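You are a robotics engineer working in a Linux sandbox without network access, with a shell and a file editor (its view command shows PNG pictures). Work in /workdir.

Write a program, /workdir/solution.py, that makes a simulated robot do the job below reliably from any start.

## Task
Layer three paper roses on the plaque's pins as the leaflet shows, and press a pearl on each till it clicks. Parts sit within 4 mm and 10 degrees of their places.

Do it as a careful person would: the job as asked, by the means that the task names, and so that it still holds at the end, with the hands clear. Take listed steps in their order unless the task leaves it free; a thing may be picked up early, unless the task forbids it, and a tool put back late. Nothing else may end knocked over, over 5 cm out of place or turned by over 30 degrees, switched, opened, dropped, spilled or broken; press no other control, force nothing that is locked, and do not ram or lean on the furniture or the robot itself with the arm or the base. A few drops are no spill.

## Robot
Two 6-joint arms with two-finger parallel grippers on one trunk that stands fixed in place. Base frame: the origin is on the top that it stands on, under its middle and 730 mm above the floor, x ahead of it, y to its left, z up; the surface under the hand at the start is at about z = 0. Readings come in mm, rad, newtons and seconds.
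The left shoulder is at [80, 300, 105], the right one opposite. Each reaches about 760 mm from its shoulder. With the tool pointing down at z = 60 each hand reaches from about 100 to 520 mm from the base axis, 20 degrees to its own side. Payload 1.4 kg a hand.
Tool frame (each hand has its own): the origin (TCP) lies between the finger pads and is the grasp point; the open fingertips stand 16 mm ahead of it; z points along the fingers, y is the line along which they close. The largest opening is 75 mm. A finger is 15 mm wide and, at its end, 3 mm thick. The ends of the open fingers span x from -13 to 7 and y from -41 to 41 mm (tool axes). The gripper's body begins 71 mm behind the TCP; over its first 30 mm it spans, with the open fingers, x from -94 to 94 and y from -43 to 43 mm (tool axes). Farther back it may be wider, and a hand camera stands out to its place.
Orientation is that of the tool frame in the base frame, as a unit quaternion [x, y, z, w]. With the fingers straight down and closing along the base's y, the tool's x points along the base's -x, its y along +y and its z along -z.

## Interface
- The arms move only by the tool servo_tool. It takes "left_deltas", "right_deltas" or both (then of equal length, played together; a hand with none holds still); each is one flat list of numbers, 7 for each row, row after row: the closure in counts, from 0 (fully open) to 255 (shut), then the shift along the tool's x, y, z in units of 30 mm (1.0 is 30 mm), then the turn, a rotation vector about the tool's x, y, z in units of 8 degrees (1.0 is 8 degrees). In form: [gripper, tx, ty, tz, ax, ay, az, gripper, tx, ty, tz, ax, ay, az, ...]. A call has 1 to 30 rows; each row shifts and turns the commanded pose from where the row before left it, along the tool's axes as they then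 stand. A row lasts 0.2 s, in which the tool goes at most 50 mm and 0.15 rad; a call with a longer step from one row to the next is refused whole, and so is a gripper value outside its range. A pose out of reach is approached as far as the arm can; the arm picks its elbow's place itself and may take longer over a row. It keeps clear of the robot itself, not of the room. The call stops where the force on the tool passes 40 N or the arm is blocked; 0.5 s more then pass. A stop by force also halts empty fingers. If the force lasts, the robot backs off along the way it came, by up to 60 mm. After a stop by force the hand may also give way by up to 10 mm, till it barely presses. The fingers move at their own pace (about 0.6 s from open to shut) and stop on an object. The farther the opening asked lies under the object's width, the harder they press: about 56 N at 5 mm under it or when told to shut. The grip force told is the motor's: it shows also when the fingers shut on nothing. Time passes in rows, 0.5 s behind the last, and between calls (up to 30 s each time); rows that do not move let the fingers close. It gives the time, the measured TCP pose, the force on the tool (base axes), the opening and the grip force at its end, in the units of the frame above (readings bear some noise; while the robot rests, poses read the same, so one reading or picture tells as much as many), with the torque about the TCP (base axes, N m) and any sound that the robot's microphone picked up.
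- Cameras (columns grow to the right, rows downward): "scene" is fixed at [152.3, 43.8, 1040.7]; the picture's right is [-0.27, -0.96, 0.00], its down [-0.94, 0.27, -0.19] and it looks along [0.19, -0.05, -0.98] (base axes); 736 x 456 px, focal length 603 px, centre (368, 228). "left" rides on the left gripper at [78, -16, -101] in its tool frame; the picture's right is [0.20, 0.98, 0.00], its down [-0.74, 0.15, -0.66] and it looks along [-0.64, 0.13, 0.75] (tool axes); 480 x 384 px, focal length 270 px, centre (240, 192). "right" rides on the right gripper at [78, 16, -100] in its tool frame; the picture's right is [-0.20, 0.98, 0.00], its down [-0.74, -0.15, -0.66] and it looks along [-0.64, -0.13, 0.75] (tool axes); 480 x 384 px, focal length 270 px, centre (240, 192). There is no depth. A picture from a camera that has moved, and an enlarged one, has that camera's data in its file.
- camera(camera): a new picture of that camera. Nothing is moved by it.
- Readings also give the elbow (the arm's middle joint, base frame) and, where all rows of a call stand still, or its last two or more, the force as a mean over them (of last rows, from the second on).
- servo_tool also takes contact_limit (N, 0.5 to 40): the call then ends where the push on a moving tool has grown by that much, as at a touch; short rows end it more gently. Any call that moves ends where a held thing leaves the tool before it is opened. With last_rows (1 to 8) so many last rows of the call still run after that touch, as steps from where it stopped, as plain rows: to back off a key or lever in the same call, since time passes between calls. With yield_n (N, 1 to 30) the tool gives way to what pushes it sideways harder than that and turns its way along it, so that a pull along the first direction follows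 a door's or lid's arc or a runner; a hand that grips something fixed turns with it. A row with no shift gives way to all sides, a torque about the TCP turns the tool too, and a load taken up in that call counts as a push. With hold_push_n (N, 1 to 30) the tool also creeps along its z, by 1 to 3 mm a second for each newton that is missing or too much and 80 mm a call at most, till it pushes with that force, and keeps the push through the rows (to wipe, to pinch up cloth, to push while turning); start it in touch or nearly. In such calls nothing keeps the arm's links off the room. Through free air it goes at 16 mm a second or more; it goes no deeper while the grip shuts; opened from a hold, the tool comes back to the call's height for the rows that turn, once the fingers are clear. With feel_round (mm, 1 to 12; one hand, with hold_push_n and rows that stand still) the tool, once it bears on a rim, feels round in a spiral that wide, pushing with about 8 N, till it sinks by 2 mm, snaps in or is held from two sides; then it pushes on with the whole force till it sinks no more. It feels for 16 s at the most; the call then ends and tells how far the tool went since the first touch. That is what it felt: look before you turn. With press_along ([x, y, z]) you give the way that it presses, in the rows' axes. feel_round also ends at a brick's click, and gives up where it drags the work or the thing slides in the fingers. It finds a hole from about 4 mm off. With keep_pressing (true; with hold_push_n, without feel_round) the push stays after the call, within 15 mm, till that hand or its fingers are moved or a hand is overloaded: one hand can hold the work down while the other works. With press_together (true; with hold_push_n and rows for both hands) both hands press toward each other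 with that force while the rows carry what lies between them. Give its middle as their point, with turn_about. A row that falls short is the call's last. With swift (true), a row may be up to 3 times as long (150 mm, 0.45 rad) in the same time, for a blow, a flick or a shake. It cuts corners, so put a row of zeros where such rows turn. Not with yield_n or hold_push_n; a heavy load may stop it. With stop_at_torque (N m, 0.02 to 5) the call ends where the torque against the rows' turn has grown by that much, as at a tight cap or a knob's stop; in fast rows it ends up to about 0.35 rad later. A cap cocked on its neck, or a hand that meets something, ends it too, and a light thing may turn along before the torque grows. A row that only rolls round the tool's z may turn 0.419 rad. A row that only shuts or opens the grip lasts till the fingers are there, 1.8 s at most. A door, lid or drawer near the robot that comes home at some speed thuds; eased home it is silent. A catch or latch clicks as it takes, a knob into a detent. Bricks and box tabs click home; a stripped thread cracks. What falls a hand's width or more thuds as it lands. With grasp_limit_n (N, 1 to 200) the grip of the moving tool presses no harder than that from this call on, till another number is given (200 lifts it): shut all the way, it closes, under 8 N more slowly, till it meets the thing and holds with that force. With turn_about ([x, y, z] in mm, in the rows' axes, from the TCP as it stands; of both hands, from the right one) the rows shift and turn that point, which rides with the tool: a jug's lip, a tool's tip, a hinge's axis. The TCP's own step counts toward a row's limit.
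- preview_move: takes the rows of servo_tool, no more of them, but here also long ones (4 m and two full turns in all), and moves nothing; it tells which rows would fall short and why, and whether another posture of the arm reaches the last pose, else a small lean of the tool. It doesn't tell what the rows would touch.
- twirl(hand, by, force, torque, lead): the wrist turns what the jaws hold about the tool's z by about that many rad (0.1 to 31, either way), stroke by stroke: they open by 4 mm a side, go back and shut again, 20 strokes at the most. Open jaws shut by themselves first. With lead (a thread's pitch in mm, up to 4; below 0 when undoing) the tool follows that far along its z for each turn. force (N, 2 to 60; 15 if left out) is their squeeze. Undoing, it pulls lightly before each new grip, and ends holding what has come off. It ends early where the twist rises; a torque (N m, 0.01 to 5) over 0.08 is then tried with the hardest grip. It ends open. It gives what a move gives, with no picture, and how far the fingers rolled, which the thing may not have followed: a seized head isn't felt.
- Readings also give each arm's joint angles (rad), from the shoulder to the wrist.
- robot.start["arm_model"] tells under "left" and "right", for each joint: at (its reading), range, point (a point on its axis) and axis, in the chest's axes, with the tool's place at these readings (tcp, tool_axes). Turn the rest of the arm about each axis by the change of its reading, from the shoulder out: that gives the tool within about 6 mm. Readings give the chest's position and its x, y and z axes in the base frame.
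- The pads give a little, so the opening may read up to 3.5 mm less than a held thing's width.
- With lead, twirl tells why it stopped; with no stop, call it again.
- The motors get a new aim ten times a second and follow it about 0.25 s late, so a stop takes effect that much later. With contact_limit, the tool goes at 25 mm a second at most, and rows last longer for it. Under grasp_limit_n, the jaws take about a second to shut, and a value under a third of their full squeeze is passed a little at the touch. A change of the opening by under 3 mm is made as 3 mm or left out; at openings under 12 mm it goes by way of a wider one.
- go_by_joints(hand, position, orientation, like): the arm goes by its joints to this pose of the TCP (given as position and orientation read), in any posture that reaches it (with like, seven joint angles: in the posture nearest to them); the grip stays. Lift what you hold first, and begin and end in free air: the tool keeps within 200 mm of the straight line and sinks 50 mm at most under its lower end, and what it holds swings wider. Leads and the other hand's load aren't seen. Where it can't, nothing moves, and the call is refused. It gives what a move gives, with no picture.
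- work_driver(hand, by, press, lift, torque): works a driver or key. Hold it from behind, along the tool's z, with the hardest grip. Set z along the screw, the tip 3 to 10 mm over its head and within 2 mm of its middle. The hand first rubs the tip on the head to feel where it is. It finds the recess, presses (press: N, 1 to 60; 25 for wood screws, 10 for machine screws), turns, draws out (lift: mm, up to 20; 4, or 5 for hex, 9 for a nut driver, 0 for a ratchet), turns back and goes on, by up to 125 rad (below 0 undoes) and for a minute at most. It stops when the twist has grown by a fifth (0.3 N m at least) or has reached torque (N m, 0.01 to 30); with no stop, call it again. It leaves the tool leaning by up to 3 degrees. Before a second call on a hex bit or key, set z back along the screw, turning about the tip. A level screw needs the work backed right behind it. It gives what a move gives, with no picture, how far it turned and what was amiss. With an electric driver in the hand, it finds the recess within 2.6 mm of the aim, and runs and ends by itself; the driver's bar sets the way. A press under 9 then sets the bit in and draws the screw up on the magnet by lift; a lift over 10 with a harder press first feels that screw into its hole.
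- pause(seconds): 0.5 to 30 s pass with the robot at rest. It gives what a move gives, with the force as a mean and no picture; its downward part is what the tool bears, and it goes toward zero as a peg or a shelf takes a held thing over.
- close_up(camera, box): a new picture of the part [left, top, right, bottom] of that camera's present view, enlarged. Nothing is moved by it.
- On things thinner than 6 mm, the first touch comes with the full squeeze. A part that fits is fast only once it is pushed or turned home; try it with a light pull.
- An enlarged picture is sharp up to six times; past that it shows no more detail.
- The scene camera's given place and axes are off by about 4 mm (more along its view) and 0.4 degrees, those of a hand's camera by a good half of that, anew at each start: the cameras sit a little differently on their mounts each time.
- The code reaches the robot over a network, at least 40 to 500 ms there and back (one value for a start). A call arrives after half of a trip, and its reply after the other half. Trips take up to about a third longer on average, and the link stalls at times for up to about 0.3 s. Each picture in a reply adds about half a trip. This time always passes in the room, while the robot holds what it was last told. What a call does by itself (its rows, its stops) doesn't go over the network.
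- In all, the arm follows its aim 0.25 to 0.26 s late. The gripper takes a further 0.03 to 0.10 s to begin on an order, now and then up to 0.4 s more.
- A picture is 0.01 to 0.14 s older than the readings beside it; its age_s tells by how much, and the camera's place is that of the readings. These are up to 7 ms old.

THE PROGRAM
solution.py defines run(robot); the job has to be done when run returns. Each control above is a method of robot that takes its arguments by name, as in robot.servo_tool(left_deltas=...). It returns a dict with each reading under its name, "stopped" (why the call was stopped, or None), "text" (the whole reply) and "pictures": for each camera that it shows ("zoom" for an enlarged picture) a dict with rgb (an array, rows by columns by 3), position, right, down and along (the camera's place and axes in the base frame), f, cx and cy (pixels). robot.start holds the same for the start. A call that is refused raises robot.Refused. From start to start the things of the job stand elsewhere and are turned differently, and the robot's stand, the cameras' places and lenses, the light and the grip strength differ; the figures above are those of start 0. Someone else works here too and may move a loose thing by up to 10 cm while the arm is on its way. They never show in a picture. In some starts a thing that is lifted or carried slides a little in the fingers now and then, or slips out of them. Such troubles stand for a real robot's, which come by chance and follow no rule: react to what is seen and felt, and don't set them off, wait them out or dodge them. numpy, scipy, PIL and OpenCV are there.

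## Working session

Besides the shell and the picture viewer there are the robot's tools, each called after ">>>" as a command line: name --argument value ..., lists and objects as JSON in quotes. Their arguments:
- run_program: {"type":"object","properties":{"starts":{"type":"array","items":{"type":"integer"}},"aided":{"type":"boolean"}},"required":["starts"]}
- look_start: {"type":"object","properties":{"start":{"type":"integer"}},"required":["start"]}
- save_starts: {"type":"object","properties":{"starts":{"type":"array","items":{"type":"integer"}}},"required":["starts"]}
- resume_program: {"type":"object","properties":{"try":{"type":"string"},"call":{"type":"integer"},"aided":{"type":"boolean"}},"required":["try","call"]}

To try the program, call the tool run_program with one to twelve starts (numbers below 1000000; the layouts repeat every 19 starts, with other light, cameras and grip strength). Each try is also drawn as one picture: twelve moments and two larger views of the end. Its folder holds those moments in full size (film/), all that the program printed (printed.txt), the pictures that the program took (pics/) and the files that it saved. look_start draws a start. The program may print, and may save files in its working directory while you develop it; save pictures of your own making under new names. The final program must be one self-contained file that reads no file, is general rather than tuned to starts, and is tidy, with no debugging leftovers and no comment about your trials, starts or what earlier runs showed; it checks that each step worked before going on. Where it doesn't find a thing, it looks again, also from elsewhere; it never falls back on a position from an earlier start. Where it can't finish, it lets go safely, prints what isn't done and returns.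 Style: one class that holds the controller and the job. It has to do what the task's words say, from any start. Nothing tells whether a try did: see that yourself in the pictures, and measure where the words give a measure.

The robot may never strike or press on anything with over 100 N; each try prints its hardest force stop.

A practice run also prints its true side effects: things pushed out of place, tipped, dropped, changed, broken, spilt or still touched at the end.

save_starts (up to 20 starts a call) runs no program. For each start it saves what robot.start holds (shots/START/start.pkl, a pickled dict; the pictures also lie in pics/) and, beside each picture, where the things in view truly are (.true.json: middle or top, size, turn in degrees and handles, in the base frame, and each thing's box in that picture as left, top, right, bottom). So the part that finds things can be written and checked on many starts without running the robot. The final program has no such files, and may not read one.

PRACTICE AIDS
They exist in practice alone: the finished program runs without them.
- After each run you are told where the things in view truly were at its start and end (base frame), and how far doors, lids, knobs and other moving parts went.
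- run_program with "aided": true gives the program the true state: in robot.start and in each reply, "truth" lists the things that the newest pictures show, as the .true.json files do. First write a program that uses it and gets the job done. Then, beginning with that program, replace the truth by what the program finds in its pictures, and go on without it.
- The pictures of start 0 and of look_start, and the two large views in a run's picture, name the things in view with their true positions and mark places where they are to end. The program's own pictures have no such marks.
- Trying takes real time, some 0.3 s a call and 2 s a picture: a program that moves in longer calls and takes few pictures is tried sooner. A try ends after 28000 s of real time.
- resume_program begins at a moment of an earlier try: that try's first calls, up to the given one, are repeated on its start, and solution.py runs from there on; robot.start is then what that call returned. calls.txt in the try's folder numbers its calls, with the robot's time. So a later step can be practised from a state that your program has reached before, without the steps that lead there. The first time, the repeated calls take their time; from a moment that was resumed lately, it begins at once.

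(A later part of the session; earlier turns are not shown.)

```bash
cd /workdir; cat src/b_arm.py src/c_see.py
```

```text
class RoseJob:
    # ---------------------------------------------------------------- the arms

    def new_hand(self, side):
        start = self.robot.start
        model, real = start["arm_model"][side], [0, 1, 3, 4, 5, 6]
        chest = np.array(start["chest position"])
        hand = Record(side=side, zero=np.array(model["at"])[real], limits=np.array(model["range"])[real],
                      points=np.array(model["point"])[real] + chest, axes=unit(np.array(model["axis"])[real]),
                      rest=frame(square_up(np.transpose(model["tool_axes"])), model["tcp"] + chest),
                      errors=ERROR_MEAN.copy(), doubt=np.diag(ERROR_SPREAD ** 2),
                      friction=np.array([-FRICTION, FRICTION]) + FRICTION_BIAS, play=np.zeros(6), stuck=np.zeros(6), grip=0, load=None,
                      mat_colour=np.array([120.0, 100.0, 100.0]), knows_mat=False, parked=False)
        hand.joints = self.joints_of(hand, start)
        hand.aim = hand.joints.copy()
        hand.opening = start[side + "_opening"]
        hand.mount = inverse(self.chain(hand, hand.joints)[0]) @ self.view_of(start["pictures"][side]).pose
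        hand.told_mount = hand.mount
        return hand

    @staticmethod
    def chain(hand, joints):
        """Pose of the tool at these joint angles, and its Jacobian."""
        rotation, shift = np.eye(3), np.zeros(3)
        points, axes = np.empty((6, 3)), np.empty((6, 3))
        for index, (axis, point, angle) in enumerate(zip(hand.axes, hand.points, joints - hand.zero)):
            points[index], axes[index] = rotation @ point + shift, rotation @ axis
            rotation = rotation @ turn(axis * angle)
            shift = points[index] - rotation @ point
        pose = frame(rotation, shift) @ hand.rest
        return pose, np.vstack([np.cross(axes, pose[:3, 3] - points).T, axes.T])

    def joints_of(self, hand, reply):
        """Joint angles of a reply, sharpened by its finer reading of the tool's place."""
        joints = np.delete(reply[hand.side + "_joint angles"], 2)
        pose, jacobian = self.chain(hand, joints)
        lever = jacobian[:3]
        miss = reply[hand.side + "_position"] - pose[:3, 3]
        return joints + lever.T @ np.linalg.solve(lever @ lever.T + 1e4 * np.eye(3), miss)

    def bending(self, hand, joints):
        """How the joint errors (zeros, sag under weight, play) add to the joint angles."""
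        pose, jacobian = self.chain(hand, joints)
        weight = -(jacobian[2] + np.cross(jacobian[3:].T, pose[:3, :3] @ [-40, 0, -130])[:, 2]) / 400
        return np.hstack([np.eye(6), np.diag(weight), np.diag(hand.play)])

    def tool(self, hand, joints=None):
        """True pose of the tool, as far as the arm's errors are known."""
        joints = hand.joints if joints is None else joints
        pose = self.chain(hand, joints + self.bending(hand, joints) @ hand.errors[:18])[0]
        return nudged(pose, hand.errors[27:] + np.r_[hand.errors[18:21], 0, 0, 0])

    def camera(self, hand):
        """True pose of the hand's camera, and how it depends on the arm's errors."""
        tool = self.tool(hand)
        pose = tool @ nudged(hand.mount, hand.errors[21:27])
        swing = np.eye(6)
        swing[:3, 3:] = np.cross(pose[:3, 3] - tool[:3, 3], np.eye(3))
        joints = swing @ self.chain(hand, hand.joints)[1] @ self.bending(hand, hand.joints)
        return pose, np.hstack([joints, np.eye(6)[:, :3], np.kron(np.eye(2), tool[:3, :3]), swing])

    def learn(self, hand, pose, certainty):
        """Kalman update of the arm's errors from a camera pose with its information matrix."""
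        before, doubt = hand.errors.copy(), hand.doubt
        for _ in range(3):
            expected, effect = self.camera(hand)
            gain = doubt @ effect.T @ np.linalg.solve(certainty @ effect @ doubt @ effect.T + np.eye(6), certainty)
            hand.errors = before + gain @ (difference(pose, expected) + effect @ (hand.errors - before))
        hand.doubt = doubt - gain @ effect @ doubt

    def reach(self, hand, pose, margin=0.06):
        """Joint readings at which the tool truly has this pose; None if it is out of reach."""
        goal = nudged(pose, -hand.errors[27:] - np.r_[hand.errors[18:21], 0, 0, 0])
        outward = goal[:2, 3] - hand.points[0, :2]
        bearing = np.arctan2(outward[1], outward[0])
        roll = (np.arctan2(-goal[0, 1], goal[1, 1]) - bearing + np.pi) % (2 * np.pi) - np.pi
        joints = np.array([-bearing, 0.3, 1.5, 1.0, np.pi / 2, roll])
        for _ in range(14):
            now, jacobian = self.chain(hand, joints)
            step = np.linalg.lstsq(jacobian, difference(goal, now), rcond=None)[0]
            joints = joints + step / max(1.0, abs(step).max() / 0.5)
            if abs(step).max() < 1e-3:
                joints = joints - self.bending(hand, joints - hand.errors[:6]) @ hand.errors[:18]
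                inside = (joints > hand.limits[:, 0] + margin) & (joints < hand.limits[:, 1] - margin)
                return joints if inside.all() and joints[2] > 0.35 else None
        return None

    def reach_leaning(self, hand, pose):
        """Like reach, but the tool leans outward about its fingertips as far as it must."""
        tips = carry(pose, [0, 0, TIP])
        axis = np.cross(unit(np.r_[tips[:2] - hand.points[0, :2], 0]), UP)
        for lean in np.radians([0, 1, 2, 4, 6, 9, 12, 16, 20, 25, 30, 36]):
            joints = self.reach(hand, pose_with(turn(axis * lean) @ pose[:3, :3], tips), 0.04)
            if joints is not None:
                return joints
        return None

    # ---------------------------------------------------------------- moving

    def note(self, reply):
        """Take over a reply's readings."""
        for hand in self.hands.values():
            joints = self.joints_of(hand, reply)
            moved = np.linalg.norm(joints - hand.joints)
            if moved > 0.003:
                fade = np.r_[np.ones(27), np.full(6, np.exp(-0.05 - moved / 0.4))]
                hand.errors = hand.errors * fade
                hand.doubt = hand.doubt * np.outer(fade, fade) + np.diag(ERROR_SPREAD ** 2 * (1 - fade ** 2))
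            hand.joints, hand.opening = joints, reply[hand.side + "_opening"]
        return reply

    def play_aims(self, hand, aims, **options):
        """Send joint aims to the arm, one row or more for each."""
        rows, pose = [], self.chain(hand, hand.aim)[0]
        for aim in aims:
            whole = difference(self.chain(hand, aim)[0], pose)
            count = int(max(np.linalg.norm(whole[:3]) / 44, np.linalg.norm(whole[3:]) / 0.135)) + 1
            for joints in np.linspace(hand.aim, aim, count + 1)[1:]:
                after = self.chain(hand, joints)[0]
                step = inverse(pose) @ after
                rows.append([hand.grip, *(step[:3, 3] / 30), *(turn_vector(step[:3, :3]) / np.radians(8))])
                pose = after
            hand.aim = np.array(aim)
        for first in range(0, len(rows), 30):
            deltas = np.round(rows[first:first + 30], 7).ravel().tolist()
            reply = self.note(self.robot.servo_tool(**{hand.side + "_deltas": deltas}, **options))
            if reply["stopped"]:
                break
        return reply

    def follow(self, hand, path):
        """Lead the joints along a path, aiming ahead of each by its friction, and leave them slack at its end."""
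        start, aims = hand.joints, []
        place, sense = start.copy(), np.zeros(6)
        middle, half = hand.friction.mean(0), np.diff(hand.friction, axis=0)[0] / 2
        for joints in path:
            moving = abs(joints - place) > 0.0008
            sense = np.where(moving, np.sign(joints - place), sense)
            place = np.where(moving, joints, place)
            aims.append(place + middle + sense * half + hand.stuck * (hand.stuck * sense > 0))
        aims = np.clip(aims + aims[-1:] * 2 + [place + middle], *(hand.limits + [0.002, -0.002]).T)
        reply = self.play_aims(hand, aims)
        went = hand.joints - start
        stayed = (abs(went) < 0.0012) & (abs(place - start) < 0.02)
        hand.stuck = np.where(stayed, np.clip(hand.stuck * (hand.stuck * sense >= 0) + 0.15 * sense * FRICTION,
                                              -0.6 * FRICTION, 0.6 * FRICTION), 0)
        for index in np.flatnonzero(sense * ~stayed):
            lag = np.clip(sense[index] * (aims[-2, index] - hand.joints[index]), 0.4 * FRICTION[index], 1.7 * FRICTION[index])
            side = int(sense[index] > 0)
            hand.friction[side, index] += 0.25 * (sense[index] * lag - hand.friction[side, index])
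        hand.play = np.where(sense * ~stayed != 0, sense, hand.play)
        return reply

    def leg(self, hand, start, end, step=30.0):
        """Joint path that takes the tool straight from start to end, easing in and out."""
        first, last = self.chain(hand, start)[0], self.chain(hand, end)[0]
        length = max(np.linalg.norm(last[:3, 3] - first[:3, 3]) / step, abs(end - start).max() / 0.12)
        share = np.linspace(0, 1, int(1.3 * length) + 3)[1:]
        base = hand.points[0, :2]
        nearest = min(np.linalg.norm(first[:2, 3] - base), np.linalg.norm(last[:2, 3] - base), 280)
        path = []
        for part in share - 0.6 * np.sin(2 * np.pi * share) / (2 * np.pi):
            joints = start + part * (end - start)
            goal = first[:3, 3] + part * (last[:3, 3] - first[:3, 3])
            goal[:2] = base + (goal[:2] - base) * max(1.0, nearest / np.linalg.norm(goal[:2] - base))
            for _ in range(3):
                pose, jacobian = self.chain(hand, joints)
                spread = np.array([[1, 0, 0, 0, 0, 0], [0, 1, 0, -1, 0, 0], [0, 0, 1, -1, 0, 0]], float).T
                if joints[3] > hand.limits[3, 1] - 0.06:
                    spread[3] = 0
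                joints = joints + spread @ np.linalg.solve(jacobian[:3] @ spread, goal - pose[:3, 3])
                joints = np.clip(joints, hand.limits[:, 0] + 0.05, hand.limits[:, 1] - 0.05)
            path.append(joints)
        return path[:-1] + [end]

    def go(self, hand, poses, step=30.0):
        """Take the tool straight through these true poses."""
        path = [hand.joints]
        for pose in poses:
            joints = self.reach_leaning(hand, pose)
            if joints is None:
                raise RuntimeError("a pose is out of reach")
            path += self.leg(hand, path[-1], joints, step)
        return self.follow(hand, path[1:])

    def shift(self, hand, point, by):
        """Shift a point that rides with the tool a little, by the shoulder and two wrist joints alone."""
        tool, jacobian = self.tool(hand), self.chain(hand, hand.joints)[1]
        lever = jacobian[:3] + np.cross(jacobian[3:].T, point - tool[:3, 3]).T
        change = np.zeros(6)
        change[[1, 3, 4]] = np.linalg.solve(lever[:, [1, 3, 4]], by)
        change[abs(change) * np.linalg.norm(lever, axis=0) < [1, 0.7, 1, 0.25, 0.25, 1]] = 0
        return self.follow(hand, [hand.joints + change])

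    def set_grip(self, hand, opening, rows=1, **options):
        hand.grip = int(round(np.clip(255 * (1 - opening / FULL_OPENING), 0, 255)))
        return self.play_aims(hand, [hand.aim] * rows, **options)

    # ---------------------------------------------------------------- the cameras' true places

    @staticmethod
    def view_of(picture):
        pose = frame(square_up(np.transpose([picture["right"], picture["down"], picture["along"]])), picture["position"])
        return Record(rgb=np.asarray(picture["rgb"]), focal=picture["f"], pose=pose,
                      centre=np.array([picture["cx"], picture["cy"]]) - 0.5)

    def look(self, hand):
        """A picture from the hand, with the camera's true pose."""
        view = self.view_of(self.robot.camera(camera=hand.side)["pictures"][hand.side])
        pose, jacobian = self.chain(hand, hand.joints)
        hand.joints = hand.joints + np.linalg.solve(jacobian, difference(view.pose @ inverse(hand.told_mount), pose))
        self.locate(hand, view)
        return view

    def enlarge(self, hand, view, point, radius):
        """An enlarged picture round a point of the view that the hand still has."""
        size = np.array(view.rgb.shape[1::-1], float)
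        half = size / size[1] * max(radius * view.focal / np.linalg.norm(point - view.pose[:3, 3]), size[1] / 12)
        middle = np.clip(project(view, point), half, size - half)
        box = np.r_[middle - half, middle + half].round().tolist()
        close = self.view_of(self.robot.close_up(camera=hand.side, box=box)["pictures"]["zoom"])
        close.pose, close.side = view.pose, hand.side
        close.scale = close.focal / np.linalg.norm(point - view.pose[:3, 3])
        close.free = self.free_of_gripper(hand, close)
        left, top, right, bottom = map(int, box)
        gain = np.median(close.rgb, (0, 1)) / np.median(view.rgb[top:bottom, left:right], (0, 1))
        close.mat_colour = view.mat_colour * gain
        return close

    @staticmethod
    def finger_outline(opening):
        points, tangents = [], []
        for sign in (-1, 1):
            for first, last, count in FINGER_OUTLINE:
                ends = (np.array([first, last]) + [0, opening / 2, 0]) * [1, sign, 1]
                points.append(np.linspace(ends[0], ends[1], count))
                tangents.append(np.tile(ends[1] - ends[0], (count, 1)))
        return np.vstack(points), np.vstack(tangents)

    def fit_mount(self, hand, views):
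        """Find where the camera sits on the gripper from the outline of the open fingers."""
        view, told = views[0], hand.mount
        gradients = [slopes(each, 1.2) for each in views]
        points, tangents = self.finger_outline(FULL_OPENING)

        def strength(pixels, normals):
            return np.mean([np.minimum(edge_strength(each, pixels, normals), 0.12) for each in gradients], 0)

        shifts = np.mgrid[-7:7.1:0.5, -7:7.1:0.5, -12:12.1:1.0].reshape(3, -1).T @ told[:3, :3].T
        score = strength(project(view, points - shifts[:, None], told), outline(view, points, tangents, told)[1])
        change = np.r_[shifts[np.minimum(score, 0.05).mean(1).argmax()], 0, 0, 0]
        for span in (2.5, 1.5, 1.2, 1.2):
            pixels, normals = outline(view, points, tangents, nudged(told, change))
            offsets = np.linspace(-span, span, 31)
            found = strength(pixels[:, None] + offsets[:, None] * normals[:, None], normals[:, None])
            miss = (found ** 6) @ offsets / ((found ** 6).sum(1) + 1e-15)
            weight = np.minimum(found.max(1) / 0.05, 1) / (1 + (2 * miss / span) ** 2) / 0.4 ** 2
            effect = np.transpose([((project(view, points, nudged(told, change + 1e-4 * each)) - pixels) * normals).sum(1)
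                                   for each in np.eye(6)]) / 1e-4
            prior = np.diag([1 / 4.0 ** 2] * 3 + [1 / 0.003 ** 2] * 3)
            change += np.linalg.solve((effect.T * weight) @ effect + prior, (effect.T * weight) @ miss - prior @ change)
        hand.mount = nudged(told, change)

    @staticmethod
    def free_of_gripper(hand, view):
        """1 where the view shows the room, 0 on its own gripper and at its border."""
        finger = np.array([(7, 0, 16), (7, 3, 16), (-6, 0, 16), (-6, 3, 16), (7, 8, -12), (-30, 0, -12), (7, 0, -12)])
        root = np.array([(7, 8, -12), (-30, 0, -12), (7, 0, -12), (8, 28, -55), (-75, 0, -62), (10, -1, -70), (8, 30, -70)])
        shapes = [(shape + [0, hand.opening / 2, 0]) * [1, sign, 1] for shape in (finger, root) for sign in (-1, 1)]
        shapes.append(np.array([(x, y, z) for x in (-60, 8) for y in (-60, 60) for z in (-68, -90)]))
        free = np.zeros(view.rgb.shape[:2], np.float32)
        free[1:-1, 1:-1] = 1
        for shape in shapes:
            cv2.fillConvexPoly(free, cv2.convexHull(project(view, shape, hand.mount).round().astype(np.int32)), 0)
        return cv2.erode(free, np.ones((5, 5), np.uint8))

    @staticmethod
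    def grid_pieces(view):
        """Straight pieces of the mat's light lines: their ends, the axis that they cross, and their lengths."""
        rgb = view.rgb.astype(np.float32)
        level = np.log(rgb.mean(2) + 8)
        du, dv, duu, duv, dvv = (ndimage.gaussian_filter(level, 1.1, order=order)
                                 for order in ((0, 1), (1, 0), (0, 2), (1, 1), (2, 0)))
        bend = (duu + dvv) / 2 - np.hypot((duu - dvv) / 2, duv)
        angle = np.arctan2(-2 * duv, dvv - duu) / 2
        normal = np.dstack([np.cos(angle), np.sin(angle)])
        offset = -(du * normal[..., 0] + dv * normal[..., 1]) / np.minimum(bend, -1e-6)
        red, green, blue = np.moveaxis(cv2.GaussianBlur(rgb, (0, 0), 2.0), 2, 0)
        ridge = (bend < -0.006) & (abs(duu + dvv - bend) < -0.45 * bend) & (abs(offset) * abs(normal).max(2) < 0.6)
        ridge &= (red > 0.98 * green) & (red < 1.5 * green) & (blue > 0.8 * green) & (blue < 1.12 * red)
        ridge[:3] = ridge[-3:] = ridge[:, :3] = ridge[:, -3:] = False
        rows, columns = np.nonzero(ridge)
        pixels = np.c_[columns, rows] + normal[ridge] * offset[ridge][:, None]
        run = abs(on_level(view, pixels + normal[ridge][:, ::-1] * [1, -1], MAT_TOP) - on_level(view, pixels, MAT_TOP))
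        pieces = []
        for axis in (0, 1):
            chosen = (run[:, axis] < 0.58 * run[:, 1 - axis]) & (rays(view, pixels)[:, 2] < -0.2)
            mask = np.zeros(ridge.shape, np.uint8)
            mask[rows[chosen], columns[chosen]] = 1
            count, labels = cv2.connectedComponents(mask)
            label, own = labels[rows[chosen], columns[chosen]], pixels[chosen]
            size = np.maximum(np.bincount(label, minlength=count), 1)
            middle = np.transpose([np.bincount(label, each, count) / size for each in own.T])
            u, v = (own - middle[label]).T
            uu, uv, vv = (np.bincount(label, each, count) / size for each in (u * u, u * v, v * v))
            long = (uu + vv) / 2 + np.hypot((uu - vv) / 2, uv)
            slant = np.arctan2(2 * uv, uu - vv) / 2
            half = np.c_[np.cos(slant), np.sin(slant)] * np.sqrt(long)[:, None]
            straight = (size >= 7) & (uu + vv - long < 0.35 ** 2)
            pieces.append(np.c_[middle - half, middle + half, np.full(count, axis), np.minimum(size, 40)][straight])
        pieces = np.vstack(pieces)
        return pieces[:, :4].reshape(-1, 2, 2), pieces[:, 4].astype(int), pieces[:, 5]

    @staticmethod
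    def rough_grid_pose(view, ends, axis, size):
        """Camera pose from the grid alone, but for whole cells sideways."""
        pose = view.pose.copy()
        along = np.eye(3)[1 - axis]
        for tolerance in (0.1, 0.07, 0.05, 0.03, 0.02, 0.015, 0.01, 0.01):
            sight = rays(view, ends, pose)
            plane = unit(np.cross(sight[:, 0], sight[:, 1]))
            miss, effect = (plane * along).sum(1), np.cross(plane, along)
            weight = size ** 2 / (1 + (miss / tolerance) ** 2) ** 2
            pose[:3, :3] = turn(-np.linalg.solve((effect.T * weight) @ effect + np.eye(3),
                                                 (effect.T * weight) @ miss)) @ pose[:3, :3]
        sight = rays(view, ends.mean(1), pose)
        spread = sight[:, :2] / np.maximum(-sight[:, 2:], 0.05)
        weight = size * (abs(miss) < 0.04) / (1 + (spread ** 2).sum(1))
        heights = pose[2, 3] - MAT_TOP + np.arange(-25, 25, 0.5)
        waves = np.exp(2j * np.pi * heights[:, None] * spread[np.arange(len(axis)), axis] / GRID)
        phases = np.transpose([waves @ (weight * (axis == each)) for each in (0, 1)])
        best = abs(phases).sum(1).argmax()
        place = -np.angle(phases[best]) * GRID / (2 * np.pi)
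        pose[:3, 3] = *(place + np.round((pose[:2, 3] - place) / GRID) * GRID), heights[best] + MAT_TOP
        return pose

    @staticmethod
    def fit_grid(view, ends, axis, size, pose, prior):
        """Refine a camera pose on the grid: the pose, its information matrix and the pieces that fit."""
        pixels, axis, size = ends.reshape(-1, 2), np.repeat(axis, 2), np.repeat(size, 2)
        index, expected = np.arange(len(axis)), view.pose
        for tolerance in (6, 4, 3, 2, 1.5, 1, 0.7, 0.5, 0.4, 0.4):
            sight = rays(view, pixels, pose)
            fall = np.minimum(sight[:, 2], -0.05)
            depth = (MAT_TOP - pose[2, 3]) / fall
            slide = np.eye(3)[axis] - np.outer(sight[index, axis] / fall, UP)
            scale = view.focal / depth / np.linalg.norm(slide, axis=1)
            miss = ((pose[axis, 3] + sight[index, axis] * depth + GRID / 2) % GRID - GRID / 2) * scale
            effect = np.c_[slide, np.cross(sight * depth[:, None], slide)] * scale[:, None]
            weight = size / 20 / (1 + (miss / tolerance) ** 2) ** 2 / max(0.3, tolerance / 2) ** 2
            certainty = (effect.T * weight) @ effect
            pose = nudged(pose, -np.linalg.solve(certainty + prior,
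                                                 (effect.T * weight) @ miss + prior @ difference(pose, expected)))
        return pose, certainty, (abs(miss) < 0.7).reshape(-1, 2).all(1)

    def locate(self, hand, view):
        """Give a hand's view its true pose, and learn the arm's errors from it."""
        view.pose, effect = self.camera(hand)
        view.side, view.opening, view.on_grid = hand.side, hand.opening, np.zeros((0, 2))
        view.free = self.free_of_gripper(hand, view)
        ends, axis, size = self.grid_pieces(view)
        useful = sample(view.free, ends.mean(1)) > 0.99
        if hand.knows_mat:
            useful &= box_distance(on_level(view, ends.mean(1), MAT_TOP)[:, :2] - self.mat, MAT_HALF) < 0
        ends, axis, size = ends[useful], axis[useful], size[useful]
        doubt = effect @ hand.doubt @ effect.T
        for roughly in (False, True)[int(np.trace(doubt[:3, :3]) > 3.0 ** 2):] if len(axis) >= 10 else ():
            start = self.rough_grid_pose(view, ends, axis, size) if roughly else view.pose
            prior = np.linalg.inv(doubt) / (100 if roughly else 1)
            pose, _, fits = self.fit_grid(view, ends, axis, size, start, prior)
            places = on_level(view, ends.mean(1), MAT_TOP)[:, :2]
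            near = np.linalg.norm(places - places[:, None], axis=2) < 1.5 * GRID
            gridded = (near @ (size * fits) > 0.6 * (near @ size)) & (near @ (fits & (axis == 0))) & (near @ (fits & (axis == 1)))
            if (gridded & fits).sum() >= (30 if roughly else 10) and size[gridded].sum() > 0.25 * size.sum():
                pose, certainty, fits = self.fit_grid(view, ends[gridded], axis[gridded], size[gridded], pose, prior)
                if roughly:
                    pose[:2, 3] -= self.whole_cells(difference(pose, view.pose), doubt)
                self.learn(hand, pose, certainty)
                view.pose = self.camera(hand)[0]
                lines = on_level(view, ends[gridded][fits].mean(1), MAT_TOP)
                view.on_grid = lines[:, :2]
                hand.mat_colour = np.median(sample(view.rgb, project(view, lines + [5, 5, 0])), 0)
                break
        view.mat_colour = hand.mat_colour

    @staticmethod
    def whole_cells(miss, doubt):
        """By how many whole cells a grid pose is off, judged by how the arm's errors hang together."""
        likely = doubt[:2, 2:] @ np.linalg.solve(doubt[2:, 2:], miss[2:])
        return np.round((miss[:2] - likely) / GRID) * GRID

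    # ---------------------------------------------------------------- the plaque

    def plaque_frame(self, place=None):
        x, y, angle = self.plaque if place is None else place
        return frame(turn([0, 0, angle]), (x, y, 0))

    def pin(self, index):
        return carry(self.plaque_frame(), [*PINS[index], PIN_TOP])

    def plaque_outline(self, view):
        """Points, in the plaque's frame, where the view sees its top edge right against the mat, and outward normals."""
        eye = carry(inverse(self.plaque_frame()), view.pose[:3, 3])
        points, normals = [np.zeros((0, 3))], [np.zeros((0, 3))]
        for axis in (0, 1):
            for sign in (-1, 1):
                if sign * eye[axis] < PLAQUE_HALF[axis] + 4:
                    run = np.arange(4 - PLAQUE_HALF[1 - axis], PLAQUE_HALF[1 - axis] - 3, 3.0)
                    edge = np.full((len(run), 3), PLAQUE_TOP)
                    edge[:, axis], edge[:, 1 - axis] = sign * PLAQUE_HALF[axis], run
                    points.append(edge)
                    normals.append(np.tile(sign * np.eye(3)[axis], (len(run), 1)))
        return np.vstack(points), np.vstack(normals)

    def find_plaque(self, views):
        """Rough place of the plaque: the white rectangle in the views, seen from above."""
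        cell, corner = 2.0, np.array([60.0, -400.0])
        places = np.dstack([*np.moveaxis(np.moveaxis(np.mgrid[:260, :400], 0, 2) * cell + corner, 2, 0),
                            np.full((260, 400), PLAQUE_TOP)])
        vote = np.zeros(places.shape[:2], np.float32)
        for view in views:
            pixels = project(view, places)
            white = (sample(view.rgb, pixels) / view.mat_colour).min(2) > 1.4
            vote += (2 * white - 1) * (sample(view.free, pixels) > 0.99)
        best = (0.0, None)
        for angle in np.radians(np.arange(-45, 46, 1.5)):
            local = abs(np.moveaxis(np.mgrid[-75:76, -75:76], 0, 2) * cell @ turn([0, 0, angle])[:2, :2]) - PLAQUE_HALF
            shape = np.where(local.max(2) < 0, 1.0, np.where(local.max(2) < 14, -2.0, 0.0)).astype(np.float32)
            score = cv2.filter2D(np.sign(vote), -1, shape, borderType=cv2.BORDER_CONSTANT)
            if score.max() > best[0]:
                best = score.max(), np.r_[np.array(np.unravel_index(score.argmax(), score.shape)) * cell + corner, angle]
        return best[1] if best[0] * cell ** 2 > 0.3 * 4 * PLAQUE_HALF.prod() else None

    def track_plaque(self, view):
        """Refine the plaque's place, together with the camera's, on its edges; False if they aren't there."""
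        hand = self.hands[view.side]
        effect = self.camera(hand)[1]
        prior = np.zeros((9, 9))
        prior[:6, :6] = np.linalg.inv(effect @ hand.doubt @ effect.T)
        prior[6:, 6:] = np.diag([1 / 3.0 ** 2, 1 / 3.0 ** 2, 1 / 0.03 ** 2])
        points, outward = self.plaque_outline(view)
        level = ndimage.gaussian_filter(view.rgb.min(2).astype(np.float32), 0.7)
        change = np.zeros(9)

        def pixels_of(change, shift=0.0):
            places = carry(self.plaque_frame(self.plaque + change[6:]), points + shift * outward)
            return project(view, places, nudged(view.pose, change))

        free = sample(view.free, pixels_of(change)) > 0.99
        for span in (9.0, 5.0, 2.5, 2.0):
            pixels = pixels_of(change)
            normals = outline(view, carry(self.plaque_frame(), points), np.cross(UP, outward) @ self.plaque_frame()[:3, :3].T)[1]
            normals *= np.sign(((pixels_of(change, 0.5) - pixels) * normals).sum(1))[:, None]
            offsets = np.arange(-span, span + 0.01, 0.25)
            line = pixels[:, None] + offsets[:, None] * normals[:, None]
            inner, outer = sample(level, line - 0.7 * normals[:, None]), sample(level, line + 0.7 * normals[:, None])
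            drop = np.maximum(inner - outer, 0)
            best = drop.argmax(1)
            sharp = drop * (abs(offsets - offsets[best][:, None]) <= 1.0)
            miss = sharp ** 3 @ offsets / ((sharp ** 3).sum(1) + 1e-9)
            edge = pixels + miss[:, None] * normals
            found = free & (sample(level, edge - 2 * normals) > 1.45 * sample(level, edge + 2 * normals) + 4)
            found &= (best > 0) & (best < len(offsets) - 1)
            effect = np.transpose([((pixels_of(change + 1e-4 * each) - pixels) * normals).sum(1) for each in np.eye(9)]) / 1e-4
            step = np.zeros(9)
            for tolerance in (span, span / 2, span / 4):
                weight = found / (1 + ((miss - effect @ step) / tolerance) ** 2) ** 2 / 0.6 ** 2
                step = np.linalg.solve((effect.T * weight) @ effect + prior, (effect.T * weight) @ miss - prior @ change)
            change += step
        fits = found & (abs(miss - effect @ step) < 0.8)
        view.plaque_fit = [int((fits & (outward[:, axis] != 0)).sum()) for axis in (0, 1)], int(free.sum())
        unmoved = np.linalg.norm(change[6:] * [1, 1, 100]) < 1.0
        if (min(view.plaque_fit[0]) < 6 and not unmoved) or fits.sum() < max(15, 0.35 * free.sum()):
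            return False
        self.plaque = self.plaque + change[6:]
        self.learn(hand, nudged(view.pose, change), np.diag([1e4] * 3 + [1e8] * 3))
        view.pose = self.camera(hand)[0]
        return True
```

```bash
cd /workdir; cat src/d_hole.py src/d_parts.py src/e_plan.py
```

```text
    def find_ring(self, view, centre, axis, radius, span):
        """Middle pixel of a circular edge expected within span of centre, and how clear the edge is."""
        basis = Rotation.align_vectors([axis], [UP])[0].as_matrix()
        spokes = circle(radius) @ basis.T
        pixels, normals = outline(view, centre + spokes, np.cross(axis, spokes))
        gradients = slopes(view, 1.3)
        reach = span * view.focal / np.linalg.norm(centre - view.pose[:3, 3])
        best = np.zeros(2)
        for width, step in ((reach, 1.0), (1.5, 0.1)):
            shifts = best + np.mgrid[-width:width + 0.01:step, -width:width + 0.01:step].reshape(2, -1).T
            score = np.sqrt(edge_strength(gradients, pixels + shifts[:, None], normals)).mean(1)
            if step == 1.0:
                usual = np.median(score)
            best = shifts[score.argmax()]
        return project(view, centre) + best, score.max() / usual


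    # ---------------------------------------------------------------- finding the parts

    def ground(self, places):
        """Height of the table, the mat or the plaque under these places."""
        on_plaque = (abs((places[..., :2] - self.plaque[:2]) @ self.plaque_frame()[:2, :2]) < PLAQUE_HALF).all(-1)
        return np.where(on_plaque, PLAQUE_TOP, MAT_TOP * (abs(places[..., :2] - self.mat) < MAT_HALF).all(-1))

    def in_workspace(self, place):
        behind_leaflet = place[0] > self.mat[0] + LEAFLET_FOOT and abs(place[1] - self.mat[1]) < LEAFLET_HALF + 100
        return box_distance(place[:2] - self.mat, MAT_HALF) < 160 and not behind_leaflet

    @staticmethod
    def paint(view, points):
        """Mask of what the hull of these points covers in a view."""
        mask = np.zeros(view.rgb.shape[:2], np.uint8)
        if carry(inverse(view.pose), points)[:, 2].min() > 20:
            cv2.fillConvexPoly(mask, cv2.convexHull((project(view, points) * 16).astype(np.int32)), 1, shift=4)
        return mask > 0

    def colours(self, view):
        """Masks of the parts' colours, judged against the mat's; yellow must be stronger against the wooden table."""
        level = np.log((cv2.GaussianBlur(view.rgb.astype(np.float32), (0, 0), 0.8) + 4) / (view.mat_colour + 4))
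        red, blue, light = level[..., 0] - level[..., 1], level[..., 2] - level[..., 1], level.mean(2)
        behind = on_level(view, np.dstack(np.indices(red.shape)[::-1]), MAT_TOP)[..., :2]
        over_mat = (abs(behind - self.mat) < MAT_HALF - 9).all(2)
        pink = (red > 0.18) & (blue > 0.17)
        pink &= ~ndimage.binary_propagation(opened((red > 0.4) & (red - blue > 0.5), 2), mask=red > 0.18)
        return dict(green=(red < -0.33) & (blue < -0.22), teal=(red < -0.48) & (blue >= -0.22), pink=pink,
                    yellow=(blue < np.where(over_mat, -0.26, np.minimum(-0.47 + 0.25 * light, -0.38))) & (red > -0.25),
                    white=(blue - red + 0.25 * light > 0.17) & (abs(red + 0.12) < 0.16) & (light > -0.1))

    def read_colours(self, view, scale):
        """Give a view a map for each colour: 1 where it shows it, -1 where it doesn't, 0 where it can't tell."""
        free, masks = view.free > 0, self.colours(view)
        for index, height in enumerate(self.heights):
            foot = self.pin(index) * [1, 1, 0] + PLAQUE_TOP * UP
            free &= ~self.paint(view, np.vstack([foot + circle(4, 8), foot + circle(4, 8) + 33 * UP]))
            if height:
                free &= ~self.paint(view, np.vstack([foot + circle(31) + 7 * UP, foot + circle(15) + (8 + 7 * height) * UP]))
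        band = carry(self.plaque_frame(), [(x, y, z) for x in (-66, -42) for y in (-118, 118) for z in (MAT_TOP, PLAQUE_TOP)])
        masks["teal"] &= ~self.paint(view, band)
        for colour in ("green",) + ROSES:
            filled = np.zeros(free.shape, np.uint8)
            patches = opened(masks[colour] & free, 0.7 * scale).astype(np.uint8)
            for contour in cv2.findContours(patches, cv2.RETR_EXTERNAL, cv2.CHAIN_APPROX_SIMPLE)[0]:
                cv2.fillPoly(filled, [cv2.convexHull(contour) if colour == "green" else contour], 1)
            masks[colour] = filled > 0
        masks["white"] = opened(masks["white"], 1.5 * scale)
        view.maps = {colour: ((2 * mask - 1) * free).astype(np.float32) for colour, mask in masks.items()}
        view.maps["yellow"] *= masks["yellow"] | (view.rgb[..., 0] < 248) | (view.rgb[..., 1] < 225)
        view.maps["white"] *= ~opened(masks["white"], 10 * scale)
        light = np.log(view.rgb.astype(np.float32) + 8).max(2)
        dip = cv2.morphologyEx(cv2.GaussianBlur(light, (0, 0), 0.4 * scale), cv2.MORPH_BLACKHAT, np.ones((int(8 * scale),) * 2))
        view.maps["hole"] = cv2.GaussianBlur(np.minimum(dip / 0.4, 1) * free, (0, 0), 1.2 * scale)

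    def resting(self, kind, centres, axes):
        """Middles, skins and normals of parts with these axes, let down onto the ground at these places."""
        points, normals = (each @ standing(axes).transpose(0, 2, 1) for each in self.skins[kind])
        points = points + centres[:, None] * [1, 1, 0]
        lift = (self.ground(points) - points[..., 2]).max(1)
        return np.c_[centres[:, :2], lift], points + lift[:, None, None] * UP, normals

    def agreement(self, part, view, centres, points, normals):
        """Area in which a view bears out these skins less that in which it doesn't, the area judged, and all."""
        facing = np.maximum(np.einsum("hpi,hi->hp", normals, unit(view.pose[:3, 3] - centres)), 0)
        pixels = project(view, points)
        seen = sample(view.maps[part.colour], pixels)
        if part.kind == "pearl":
            sleeve = self.skins["pearl"][0][:, 2] < SLEEVE - MIDDLE
            seen = np.where(sleeve, sample(view.maps["yellow"], pixels), seen)
        return (facing * seen).sum(1), (facing * abs(seen)).sum(1), facing.sum(1)

    def fit_part(self, part):
        """Set the part where, and as, it fits its sightings best; upright unless a tilt fits clearly better."""
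        def scores(centres, axes):
            centres, points, normals = self.resting(part.kind, centres, axes)
            total = -WIDTHS[part.kind] * 2.0 * (axes[:, 2] < -0.3) * (part.kind != "pearl")
            for view in part.sightings:
                total = total + self.agreement(part, view, centres, points, normals)[0]
                facing = (unit(view.pose[:3, 3] - centres) * axes).sum(1, keepdims=True)
                holes = project(view, centres + axes * (HUB * (facing > 0) - MIDDLE))
                total += 2 * WIDTHS[part.kind] * sample(view.maps["hole"], holes) * (abs(facing[:, 0]) > 0.5) * (part.kind != "pearl")
            return centres, total

        def polish(centre, axis, wobble):
            for spread in (2.5, 1.6, 1.0, 0.6, 0.35, 0.2):
                steps = np.vstack([np.zeros(6), self.random.normal(size=(40, 6))]) * spread
                axes = unit(axis + wobble * steps[:, 3:])
                centres, score = scores(centre + steps[:, :3], axes)
                centre, axis = centres[score.argmax()], axes[score.argmax()]
            return score.max(), centre, axis

        eye = part.sightings[-1].pose[:3, 3]
        axes = np.vstack([UP, part.axis, unit(self.random.normal(size=(200, 3)))])
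        centres = np.tile(part.centre, (len(axes), 1))
        for _ in range(2):
            heights = self.resting(part.kind, centres, axes)[0][:, 2:]
            centres = eye + (part.centre - eye) * (heights - eye[2]) / (part.centre[2] - eye[2])
        upright = polish(centres[0], UP, 0.0)
        centres += (upright[1] - centres[0]) * (part.kind != "pearl")
        order, starts = np.argsort(-scores(centres, axes)[1]), [1]
        for each in order[:40]:
            if (axes[starts] @ axes[each]).max() < 0.85 and len(starts) < 6:
                starts.append(each)
        tilted = max((polish(centres[each], axes[each], 0.08) for each in starts), key=lambda fit: fit[0])
        margin = 0.6 * WIDTHS[part.kind] * len(part.sightings)
        part.score, part.centre, part.axis = upright if upright[0] > tilted[0] - margin else tilted
        if part.kind == "pearl" and abs(part.axis[2] - 0.1) < 0.3:
            _, part.centre, part.axis = polish(part.centre, unit(part.axis * [1, 1, 0]), np.array([0.08, 0.08, 0]))

    def judge(self, part, view):
        """The shares of a part that a view can judge and that it bears out, and the part's mask there."""
        lying = self.resting(part.kind, part.centre[None], part.axis[None])
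        score, judged, whole = (each[0] for each in self.agreement(part, view, *lying))
        return judged / whole, score / (judged + 1e-6), self.paint(view, lying[1][0])

    def blobs(self, view, colour, taken):
        """Patches of a colour that no known part explains: their middles near the ground, their lengths and masks."""
        _, labels, stats, middles = cv2.connectedComponentsWithStats(((view.maps[colour] > 0) & ~taken).astype(np.uint8))
        for label in np.flatnonzero(stats[1:, 4] >= 12) + 1:
            centre = on_level(view, middles[label], MAT_TOP + MIDDLE)
            centre = on_level(view, middles[label], self.ground(centre) + MIDDLE)
            sight = centre - view.pose[:3, 3]
            if -sight[2] > 0.5 * np.linalg.norm(sight) and self.in_workspace(centre):
                spots = unit(rays(view, np.argwhere(labels == label)[:, ::-1])) * np.linalg.norm(sight)
                breadth, length = 4 * np.sqrt(np.linalg.eigvalsh(np.cov(spots.T))[1:])
                yield centre, breadth, length, labels == label

    def forget(self, part):
        self.parts = [each for each in self.parts if each is not part]

    def observe(self, hand, view, but=None):
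        """Bring the list of loose parts up to date with the view that the hand has."""
        self.read_colours(view, 1.3)
        taken = np.zeros(view.free.shape, bool)
        for part in self.parts:
            judged, borne, mask = self.judge(part, view)
            in_plain_view = judged > 0.7 and unit(view.pose[:3, 3] - part.centre)[2] > 0.65
            if part is not but and in_plain_view and borne < (-0.7 if part.kind == "pearl" else -0.4):
                self.forget(part)
            else:
                taken |= widened(mask, 4 + 0.12 * np.sqrt(mask.sum()))
        for colour, possible in KINDS_OF_COLOUR.items():
            for centre, breadth, length, patch in self.blobs(view, colour, taken):
                kinds = [kind for kind in possible if 0.55 < length / WIDTHS[kind] < 1.5 and breadth > 0.25 * WIDTHS[kind]]
                whole = (view.free[widened(patch, 2)] > 0).mean() > 0.97
                if kinds and whole and not taken[widened(patch, 1)].any():
                    part = self.name_blob(self.enlarge(hand, view, centre, 0.6 * length + 18), kinds, colour, centre)
                    if part:
                        self.parts.append(part)
                        taken |= widened(self.judge(part, view)[2], 3)

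    def name_blob(self, close, kinds, colour, centre):
        """The part that an enlarged patch of colour is, if any."""
        self.read_colours(close, close.scale)
        found = []
        for kind in kinds:
            part = Record(kind=kind, colour="white" if kind == "pearl" else colour, centre=centre, axis=UP, sightings=[close])
            self.fit_part(part)
            if self.is_borne_out(part, close):
                found.append(part)
        return max(found, key=lambda part: part.score, default=None)

    def is_borne_out(self, part, close):
        """Whether an enlarged view shows this part, with little of its colour round it."""
        judged, borne, mask = self.judge(part, close)
        rim = widened(mask, 3.5 * close.scale) & ~widened(mask, 1.5 * close.scale)
        colours = ("white", "yellow") if part.kind == "pearl" else (part.colour,)
        spill = sum((close.maps[colour][rim] > 0).sum() for colour in colours) / max(rim.sum(), 1)
        part.quality = judged, borne, spill
        return judged > 0.4 and borne > 0.55 and spill < 0.25 and self.in_workspace(part.centre)

    # ---------------------------------------------------------------- planning

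    @staticmethod
    def foot(hand):
        return hand.points[0, :2] + hand.errors[18:20]

    def bearing(self, hand, places):
        outward = places[..., :2] - self.foot(hand)
        return np.arctan2(outward[..., 1], outward[..., 0])

    def distance(self, hand, places):
        return np.linalg.norm(places[..., :2] - self.foot(hand), axis=-1)

    def nearest_hand(self, place):
        return min(self.hands.values(), key=lambda hand: self.distance(hand, place))

    @staticmethod
    def gripper_points(opening):
        """Points round the fingers, the gripper's body and the camera, in the tool frame."""
        finger = [(x, opening / 2 + y, z) for z, back, thick in ((16, -4, 3), (4, -16, 5), (-8, -27, 7), (-30, -47, 15))
                  for x in (7, (7 + back) / 2, back) for y in (0, thick)]
        body = [(x, y, -66) for x in np.linspace(-97, 97, 7) for y in (0, 23, 46)]
        rear = [(x, y, -104) for x in (-97, 108) for y in (0, 23, 46)]
        half = np.array(finger + body + rear)
        return np.vstack([half, half * [1, -1, 1]])

    def gaps(self, points, but):
        """How far points are from the things on the mat and round it, but for one part."""
        flat, height = points[..., :2], points[..., 2]
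        on_plaque = (flat - self.plaque[:2]) @ self.plaque_frame()[:2, :2]
        blocks = [(box_distance(on_plaque, PLAQUE_HALF), PLAQUE_TOP - 4)]
        for index, count in enumerate(self.heights):
            apart = np.linalg.norm(on_plaque - PINS[index], axis=-1)
            blocks += [(apart - 7, PIN_TOP + 10 * (count == len(STEPS)))] + [(apart - 29, PLAQUE_TOP + 9 + 5.5 * count)] * (count > 0)
        for part in self.parts:
            if part is not but:
                radius = WIDTHS[part.kind] / 2 + 3 * (part.kind == "pearl")
                blocks.append((np.linalg.norm(flat - part.centre[:2], axis=-1) - radius,
                               part.centre[2] + 8 + 0.7 * radius * np.hypot(*part.axis[:2])))
        leaflet = np.maximum(self.mat[0] + LEAFLET_FOOT + LEAFLET_SLOPE * height - flat[..., 0],
                             abs(flat[..., 1] - self.mat[1]) - LEAFLET_HALF)
        return np.min([leaflet] + [np.maximum(outside, height - top) for outside, top in blocks], 0)

    def crowding(self, poses, part):
        """A cost for each tool pose that grows as the open gripper comes near other things."""
        points = self.gripper_points(WIDTHS[part.kind] + SPARE_OPENING) @ poses[:, :3, :3].transpose(0, 2, 1) + poses[:, None, :3, 3]
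        over_mat = np.maximum(box_distance(points[..., :2] - self.mat, MAT_HALF), points[..., 2] + 4 - MAT_TOP)
        gaps = np.min([self.gaps(points, part), over_mat, points[..., 2] + 4], 0)
        return np.maximum(5.5 - gaps.min(1), 0) ** 2

    def grasp(self, part, heading, lean, depth=1.0):
        """Tool pose that holds a part at its widest, with the fingertips as deep as its support allows."""
        rotation, widest = attitude(heading, lean), part.centre + 4 * part.axis
        reserve = 7.0 if part.kind != "pearl" else 3.5 if part.axis[2] > 0.8 else 5.5
        pose = pose_with(rotation, widest, (0.5 + 5 * np.sin(lean), 0, TIP - reserve * depth))
        support = (part.centre + self.skins[part.kind][0] @ standing(part.axis).T)[:, 2].min()
        lowest = carry(pose, [(7, 0, TIP), (-4, 0, TIP)])[:, 2].min()
        return pose @ frame(None, (0, 0, -max(support + 1.5 - lowest, 0) / np.cos(lean)))

    def over_pin(self, hand, index, lean, base, gap):
        """Tool pose that holds a part's base, a point of the tool, this far over a pin's tip."""
        return pose_with(attitude(self.bearing(hand, self.pin(index)), lean), self.pin(index) + gap * UP, base)

    def plan(self, part, index):
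        """The best grasp of a part, to take it to a pin or else to set it down upright and within better reach."""
        ways = [(heading, lean, depth) for heading in np.radians(np.arange(0, 360, 10)) for lean in LEANS for depth in (1.0, 0.55)]
        poses = np.array([self.grasp(part, *way) for way in ways])
        ready = part.axis[2] == 1 and self.is_on_level(part)
        options = []
        for (heading, lean, depth), pose, cost in zip(ways, poses, self.crowding(poses, part)):
            tilt = np.arctan2(part.axis[:2] @ (np.cos(heading), np.sin(heading)), part.axis[2])
            skew = np.arcsin(abs(pose[:3, 1] @ part.axis))
            cost += 3 * (depth < 1) + 2 * abs(lean)
            for hand in self.hands.values():
                twist = abs((heading - self.bearing(hand, part.centre) + np.pi) % (2 * np.pi) - np.pi)
                effort = cost + 0.7 * twist ** 2 + self.distance(hand, part.centre) / 400
                if ready and 0 <= lean <= np.radians(HOLE_IN_VIEW[part.kind]):
                    options.append((effort + 6 * lean, hand, pose, lean, None))
                for end in LEANS[np.argsort(abs(LEANS - lean - tilt))[:3]]:
                    left = np.hypot(lean + tilt - end, skew)
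                    if part.kind != "pearl" or left < np.radians(29):
                        options.append((effort + 8 + 2 * abs(end) + (left / 0.17) ** 2 + (skew / 0.14) ** 2, hand, pose, lean, end))
                if part.kind == "pearl" and part.axis[2] < 0.8:
                    options.append((effort + 26 + (min(skew, np.pi / 2 - skew) / 0.25) ** 2, hand, pose, lean, lean))
        unreachable = set()
        for cost, hand, pose, lean, end in sorted(options, key=lambda option: option[0]):
            picking, putting = (hand.side, pose.tobytes()), (hand.side, end, lean if end is None else 0)
            if picking in unreachable or putting in unreachable:
                continue
            if self.reach(hand, pose) is None:
                unreachable.add(picking)
                continue
            plan = Record(part=part, hand=hand, pose=pose, lean=lean, end=end, index=index)
            goal = self.over_pin(hand, index, lean, (0, 0, TIP + 6), 4) if end is None else self.plan_put(plan, end)
            if goal is not None and self.reach(hand, goal, 0.07) is not None:
                return plan
            unreachable.add(putting)
        raise RuntimeError(f"no hand can take the {NAMES[part.kind]} where it lies")

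    def is_on_level(self, part):
        heights = self.ground(part.centre + circle(4, 8))
        return np.ptp(heights) == 0 and abs(part.centre[2] - MIDDLE - heights[0]) < 0.3

    def plan_put(self, plan, lean):
        """Tool pose that sets the grasped part down at a free spot of the mat, handy for its pin."""
        hand, part = plan.hand, plan.part
        held = inverse(plan.pose) @ frame(standing(part.axis), part.centre)
        level = attitude(0, lean) @ held[:3, :3]
        height = MAT_TOP - (self.skins[part.kind][0] @ level[2]).min()
        spots = np.mgrid[-125:126:25, -340:341:25].reshape(2, -1).T + self.mat
        spots = np.c_[spots, np.full(len(spots), height)]
        room = np.minimum(self.gaps(spots * [1, 1, 0] + MAT_TOP * UP, part) - WIDTHS[part.kind] / 2, 45)
        usable = (room > 10) & (self.distance(hand, spots) > 170) & (self.distance(hand, spots) < 480)
        spots, room = spots[usable], room[usable]
        server = self.nearest_hand(self.pin(plan.index))
        cost = ((45 - room) / 12) ** 2 + np.maximum(self.distance(server, spots) - 370, 0) / 15 + abs(self.distance(hand, spots) - 290) / 100
        cost += np.linalg.norm(spots - self.pin(plan.index), axis=1) / 150
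        twists = np.radians([0, 40, -40, 80, -80])
        poses = np.array([pose_with(attitude(self.bearing(hand, spot) + twist, lean), spot, held[:3, 3])
                          for twist in twists for spot in spots]).reshape(-1, 4, 4)
        if not len(poses):
            return None
        lowest = (poses[:, 2] @ np.array([(7, 0, TIP, 1), (-4, 0, TIP, 1)]).T).min(1)
        poses[:, 2, 3] += np.maximum(MAT_TOP + 1.5 - lowest, 0)
        cost = np.tile(cost, len(twists)) + np.repeat(twists ** 2, len(spots)) + self.crowding(poses, part)
        if part.kind == "pearl" and level[2, 2] < 0.8:
            dome_outward = ((poses[:, :2, :3] @ held[:3, 2]) * unit(poses[:, :2, 3] - self.foot(server))).sum(1)
            cost += 8 * np.maximum(dome_outward + 0.2, 0)
        for each in np.argsort(cost):
            if cost[each] < 40 and self.reach(hand, poses[each], 0.07) is not None:
                return poses[each]
        return None
```

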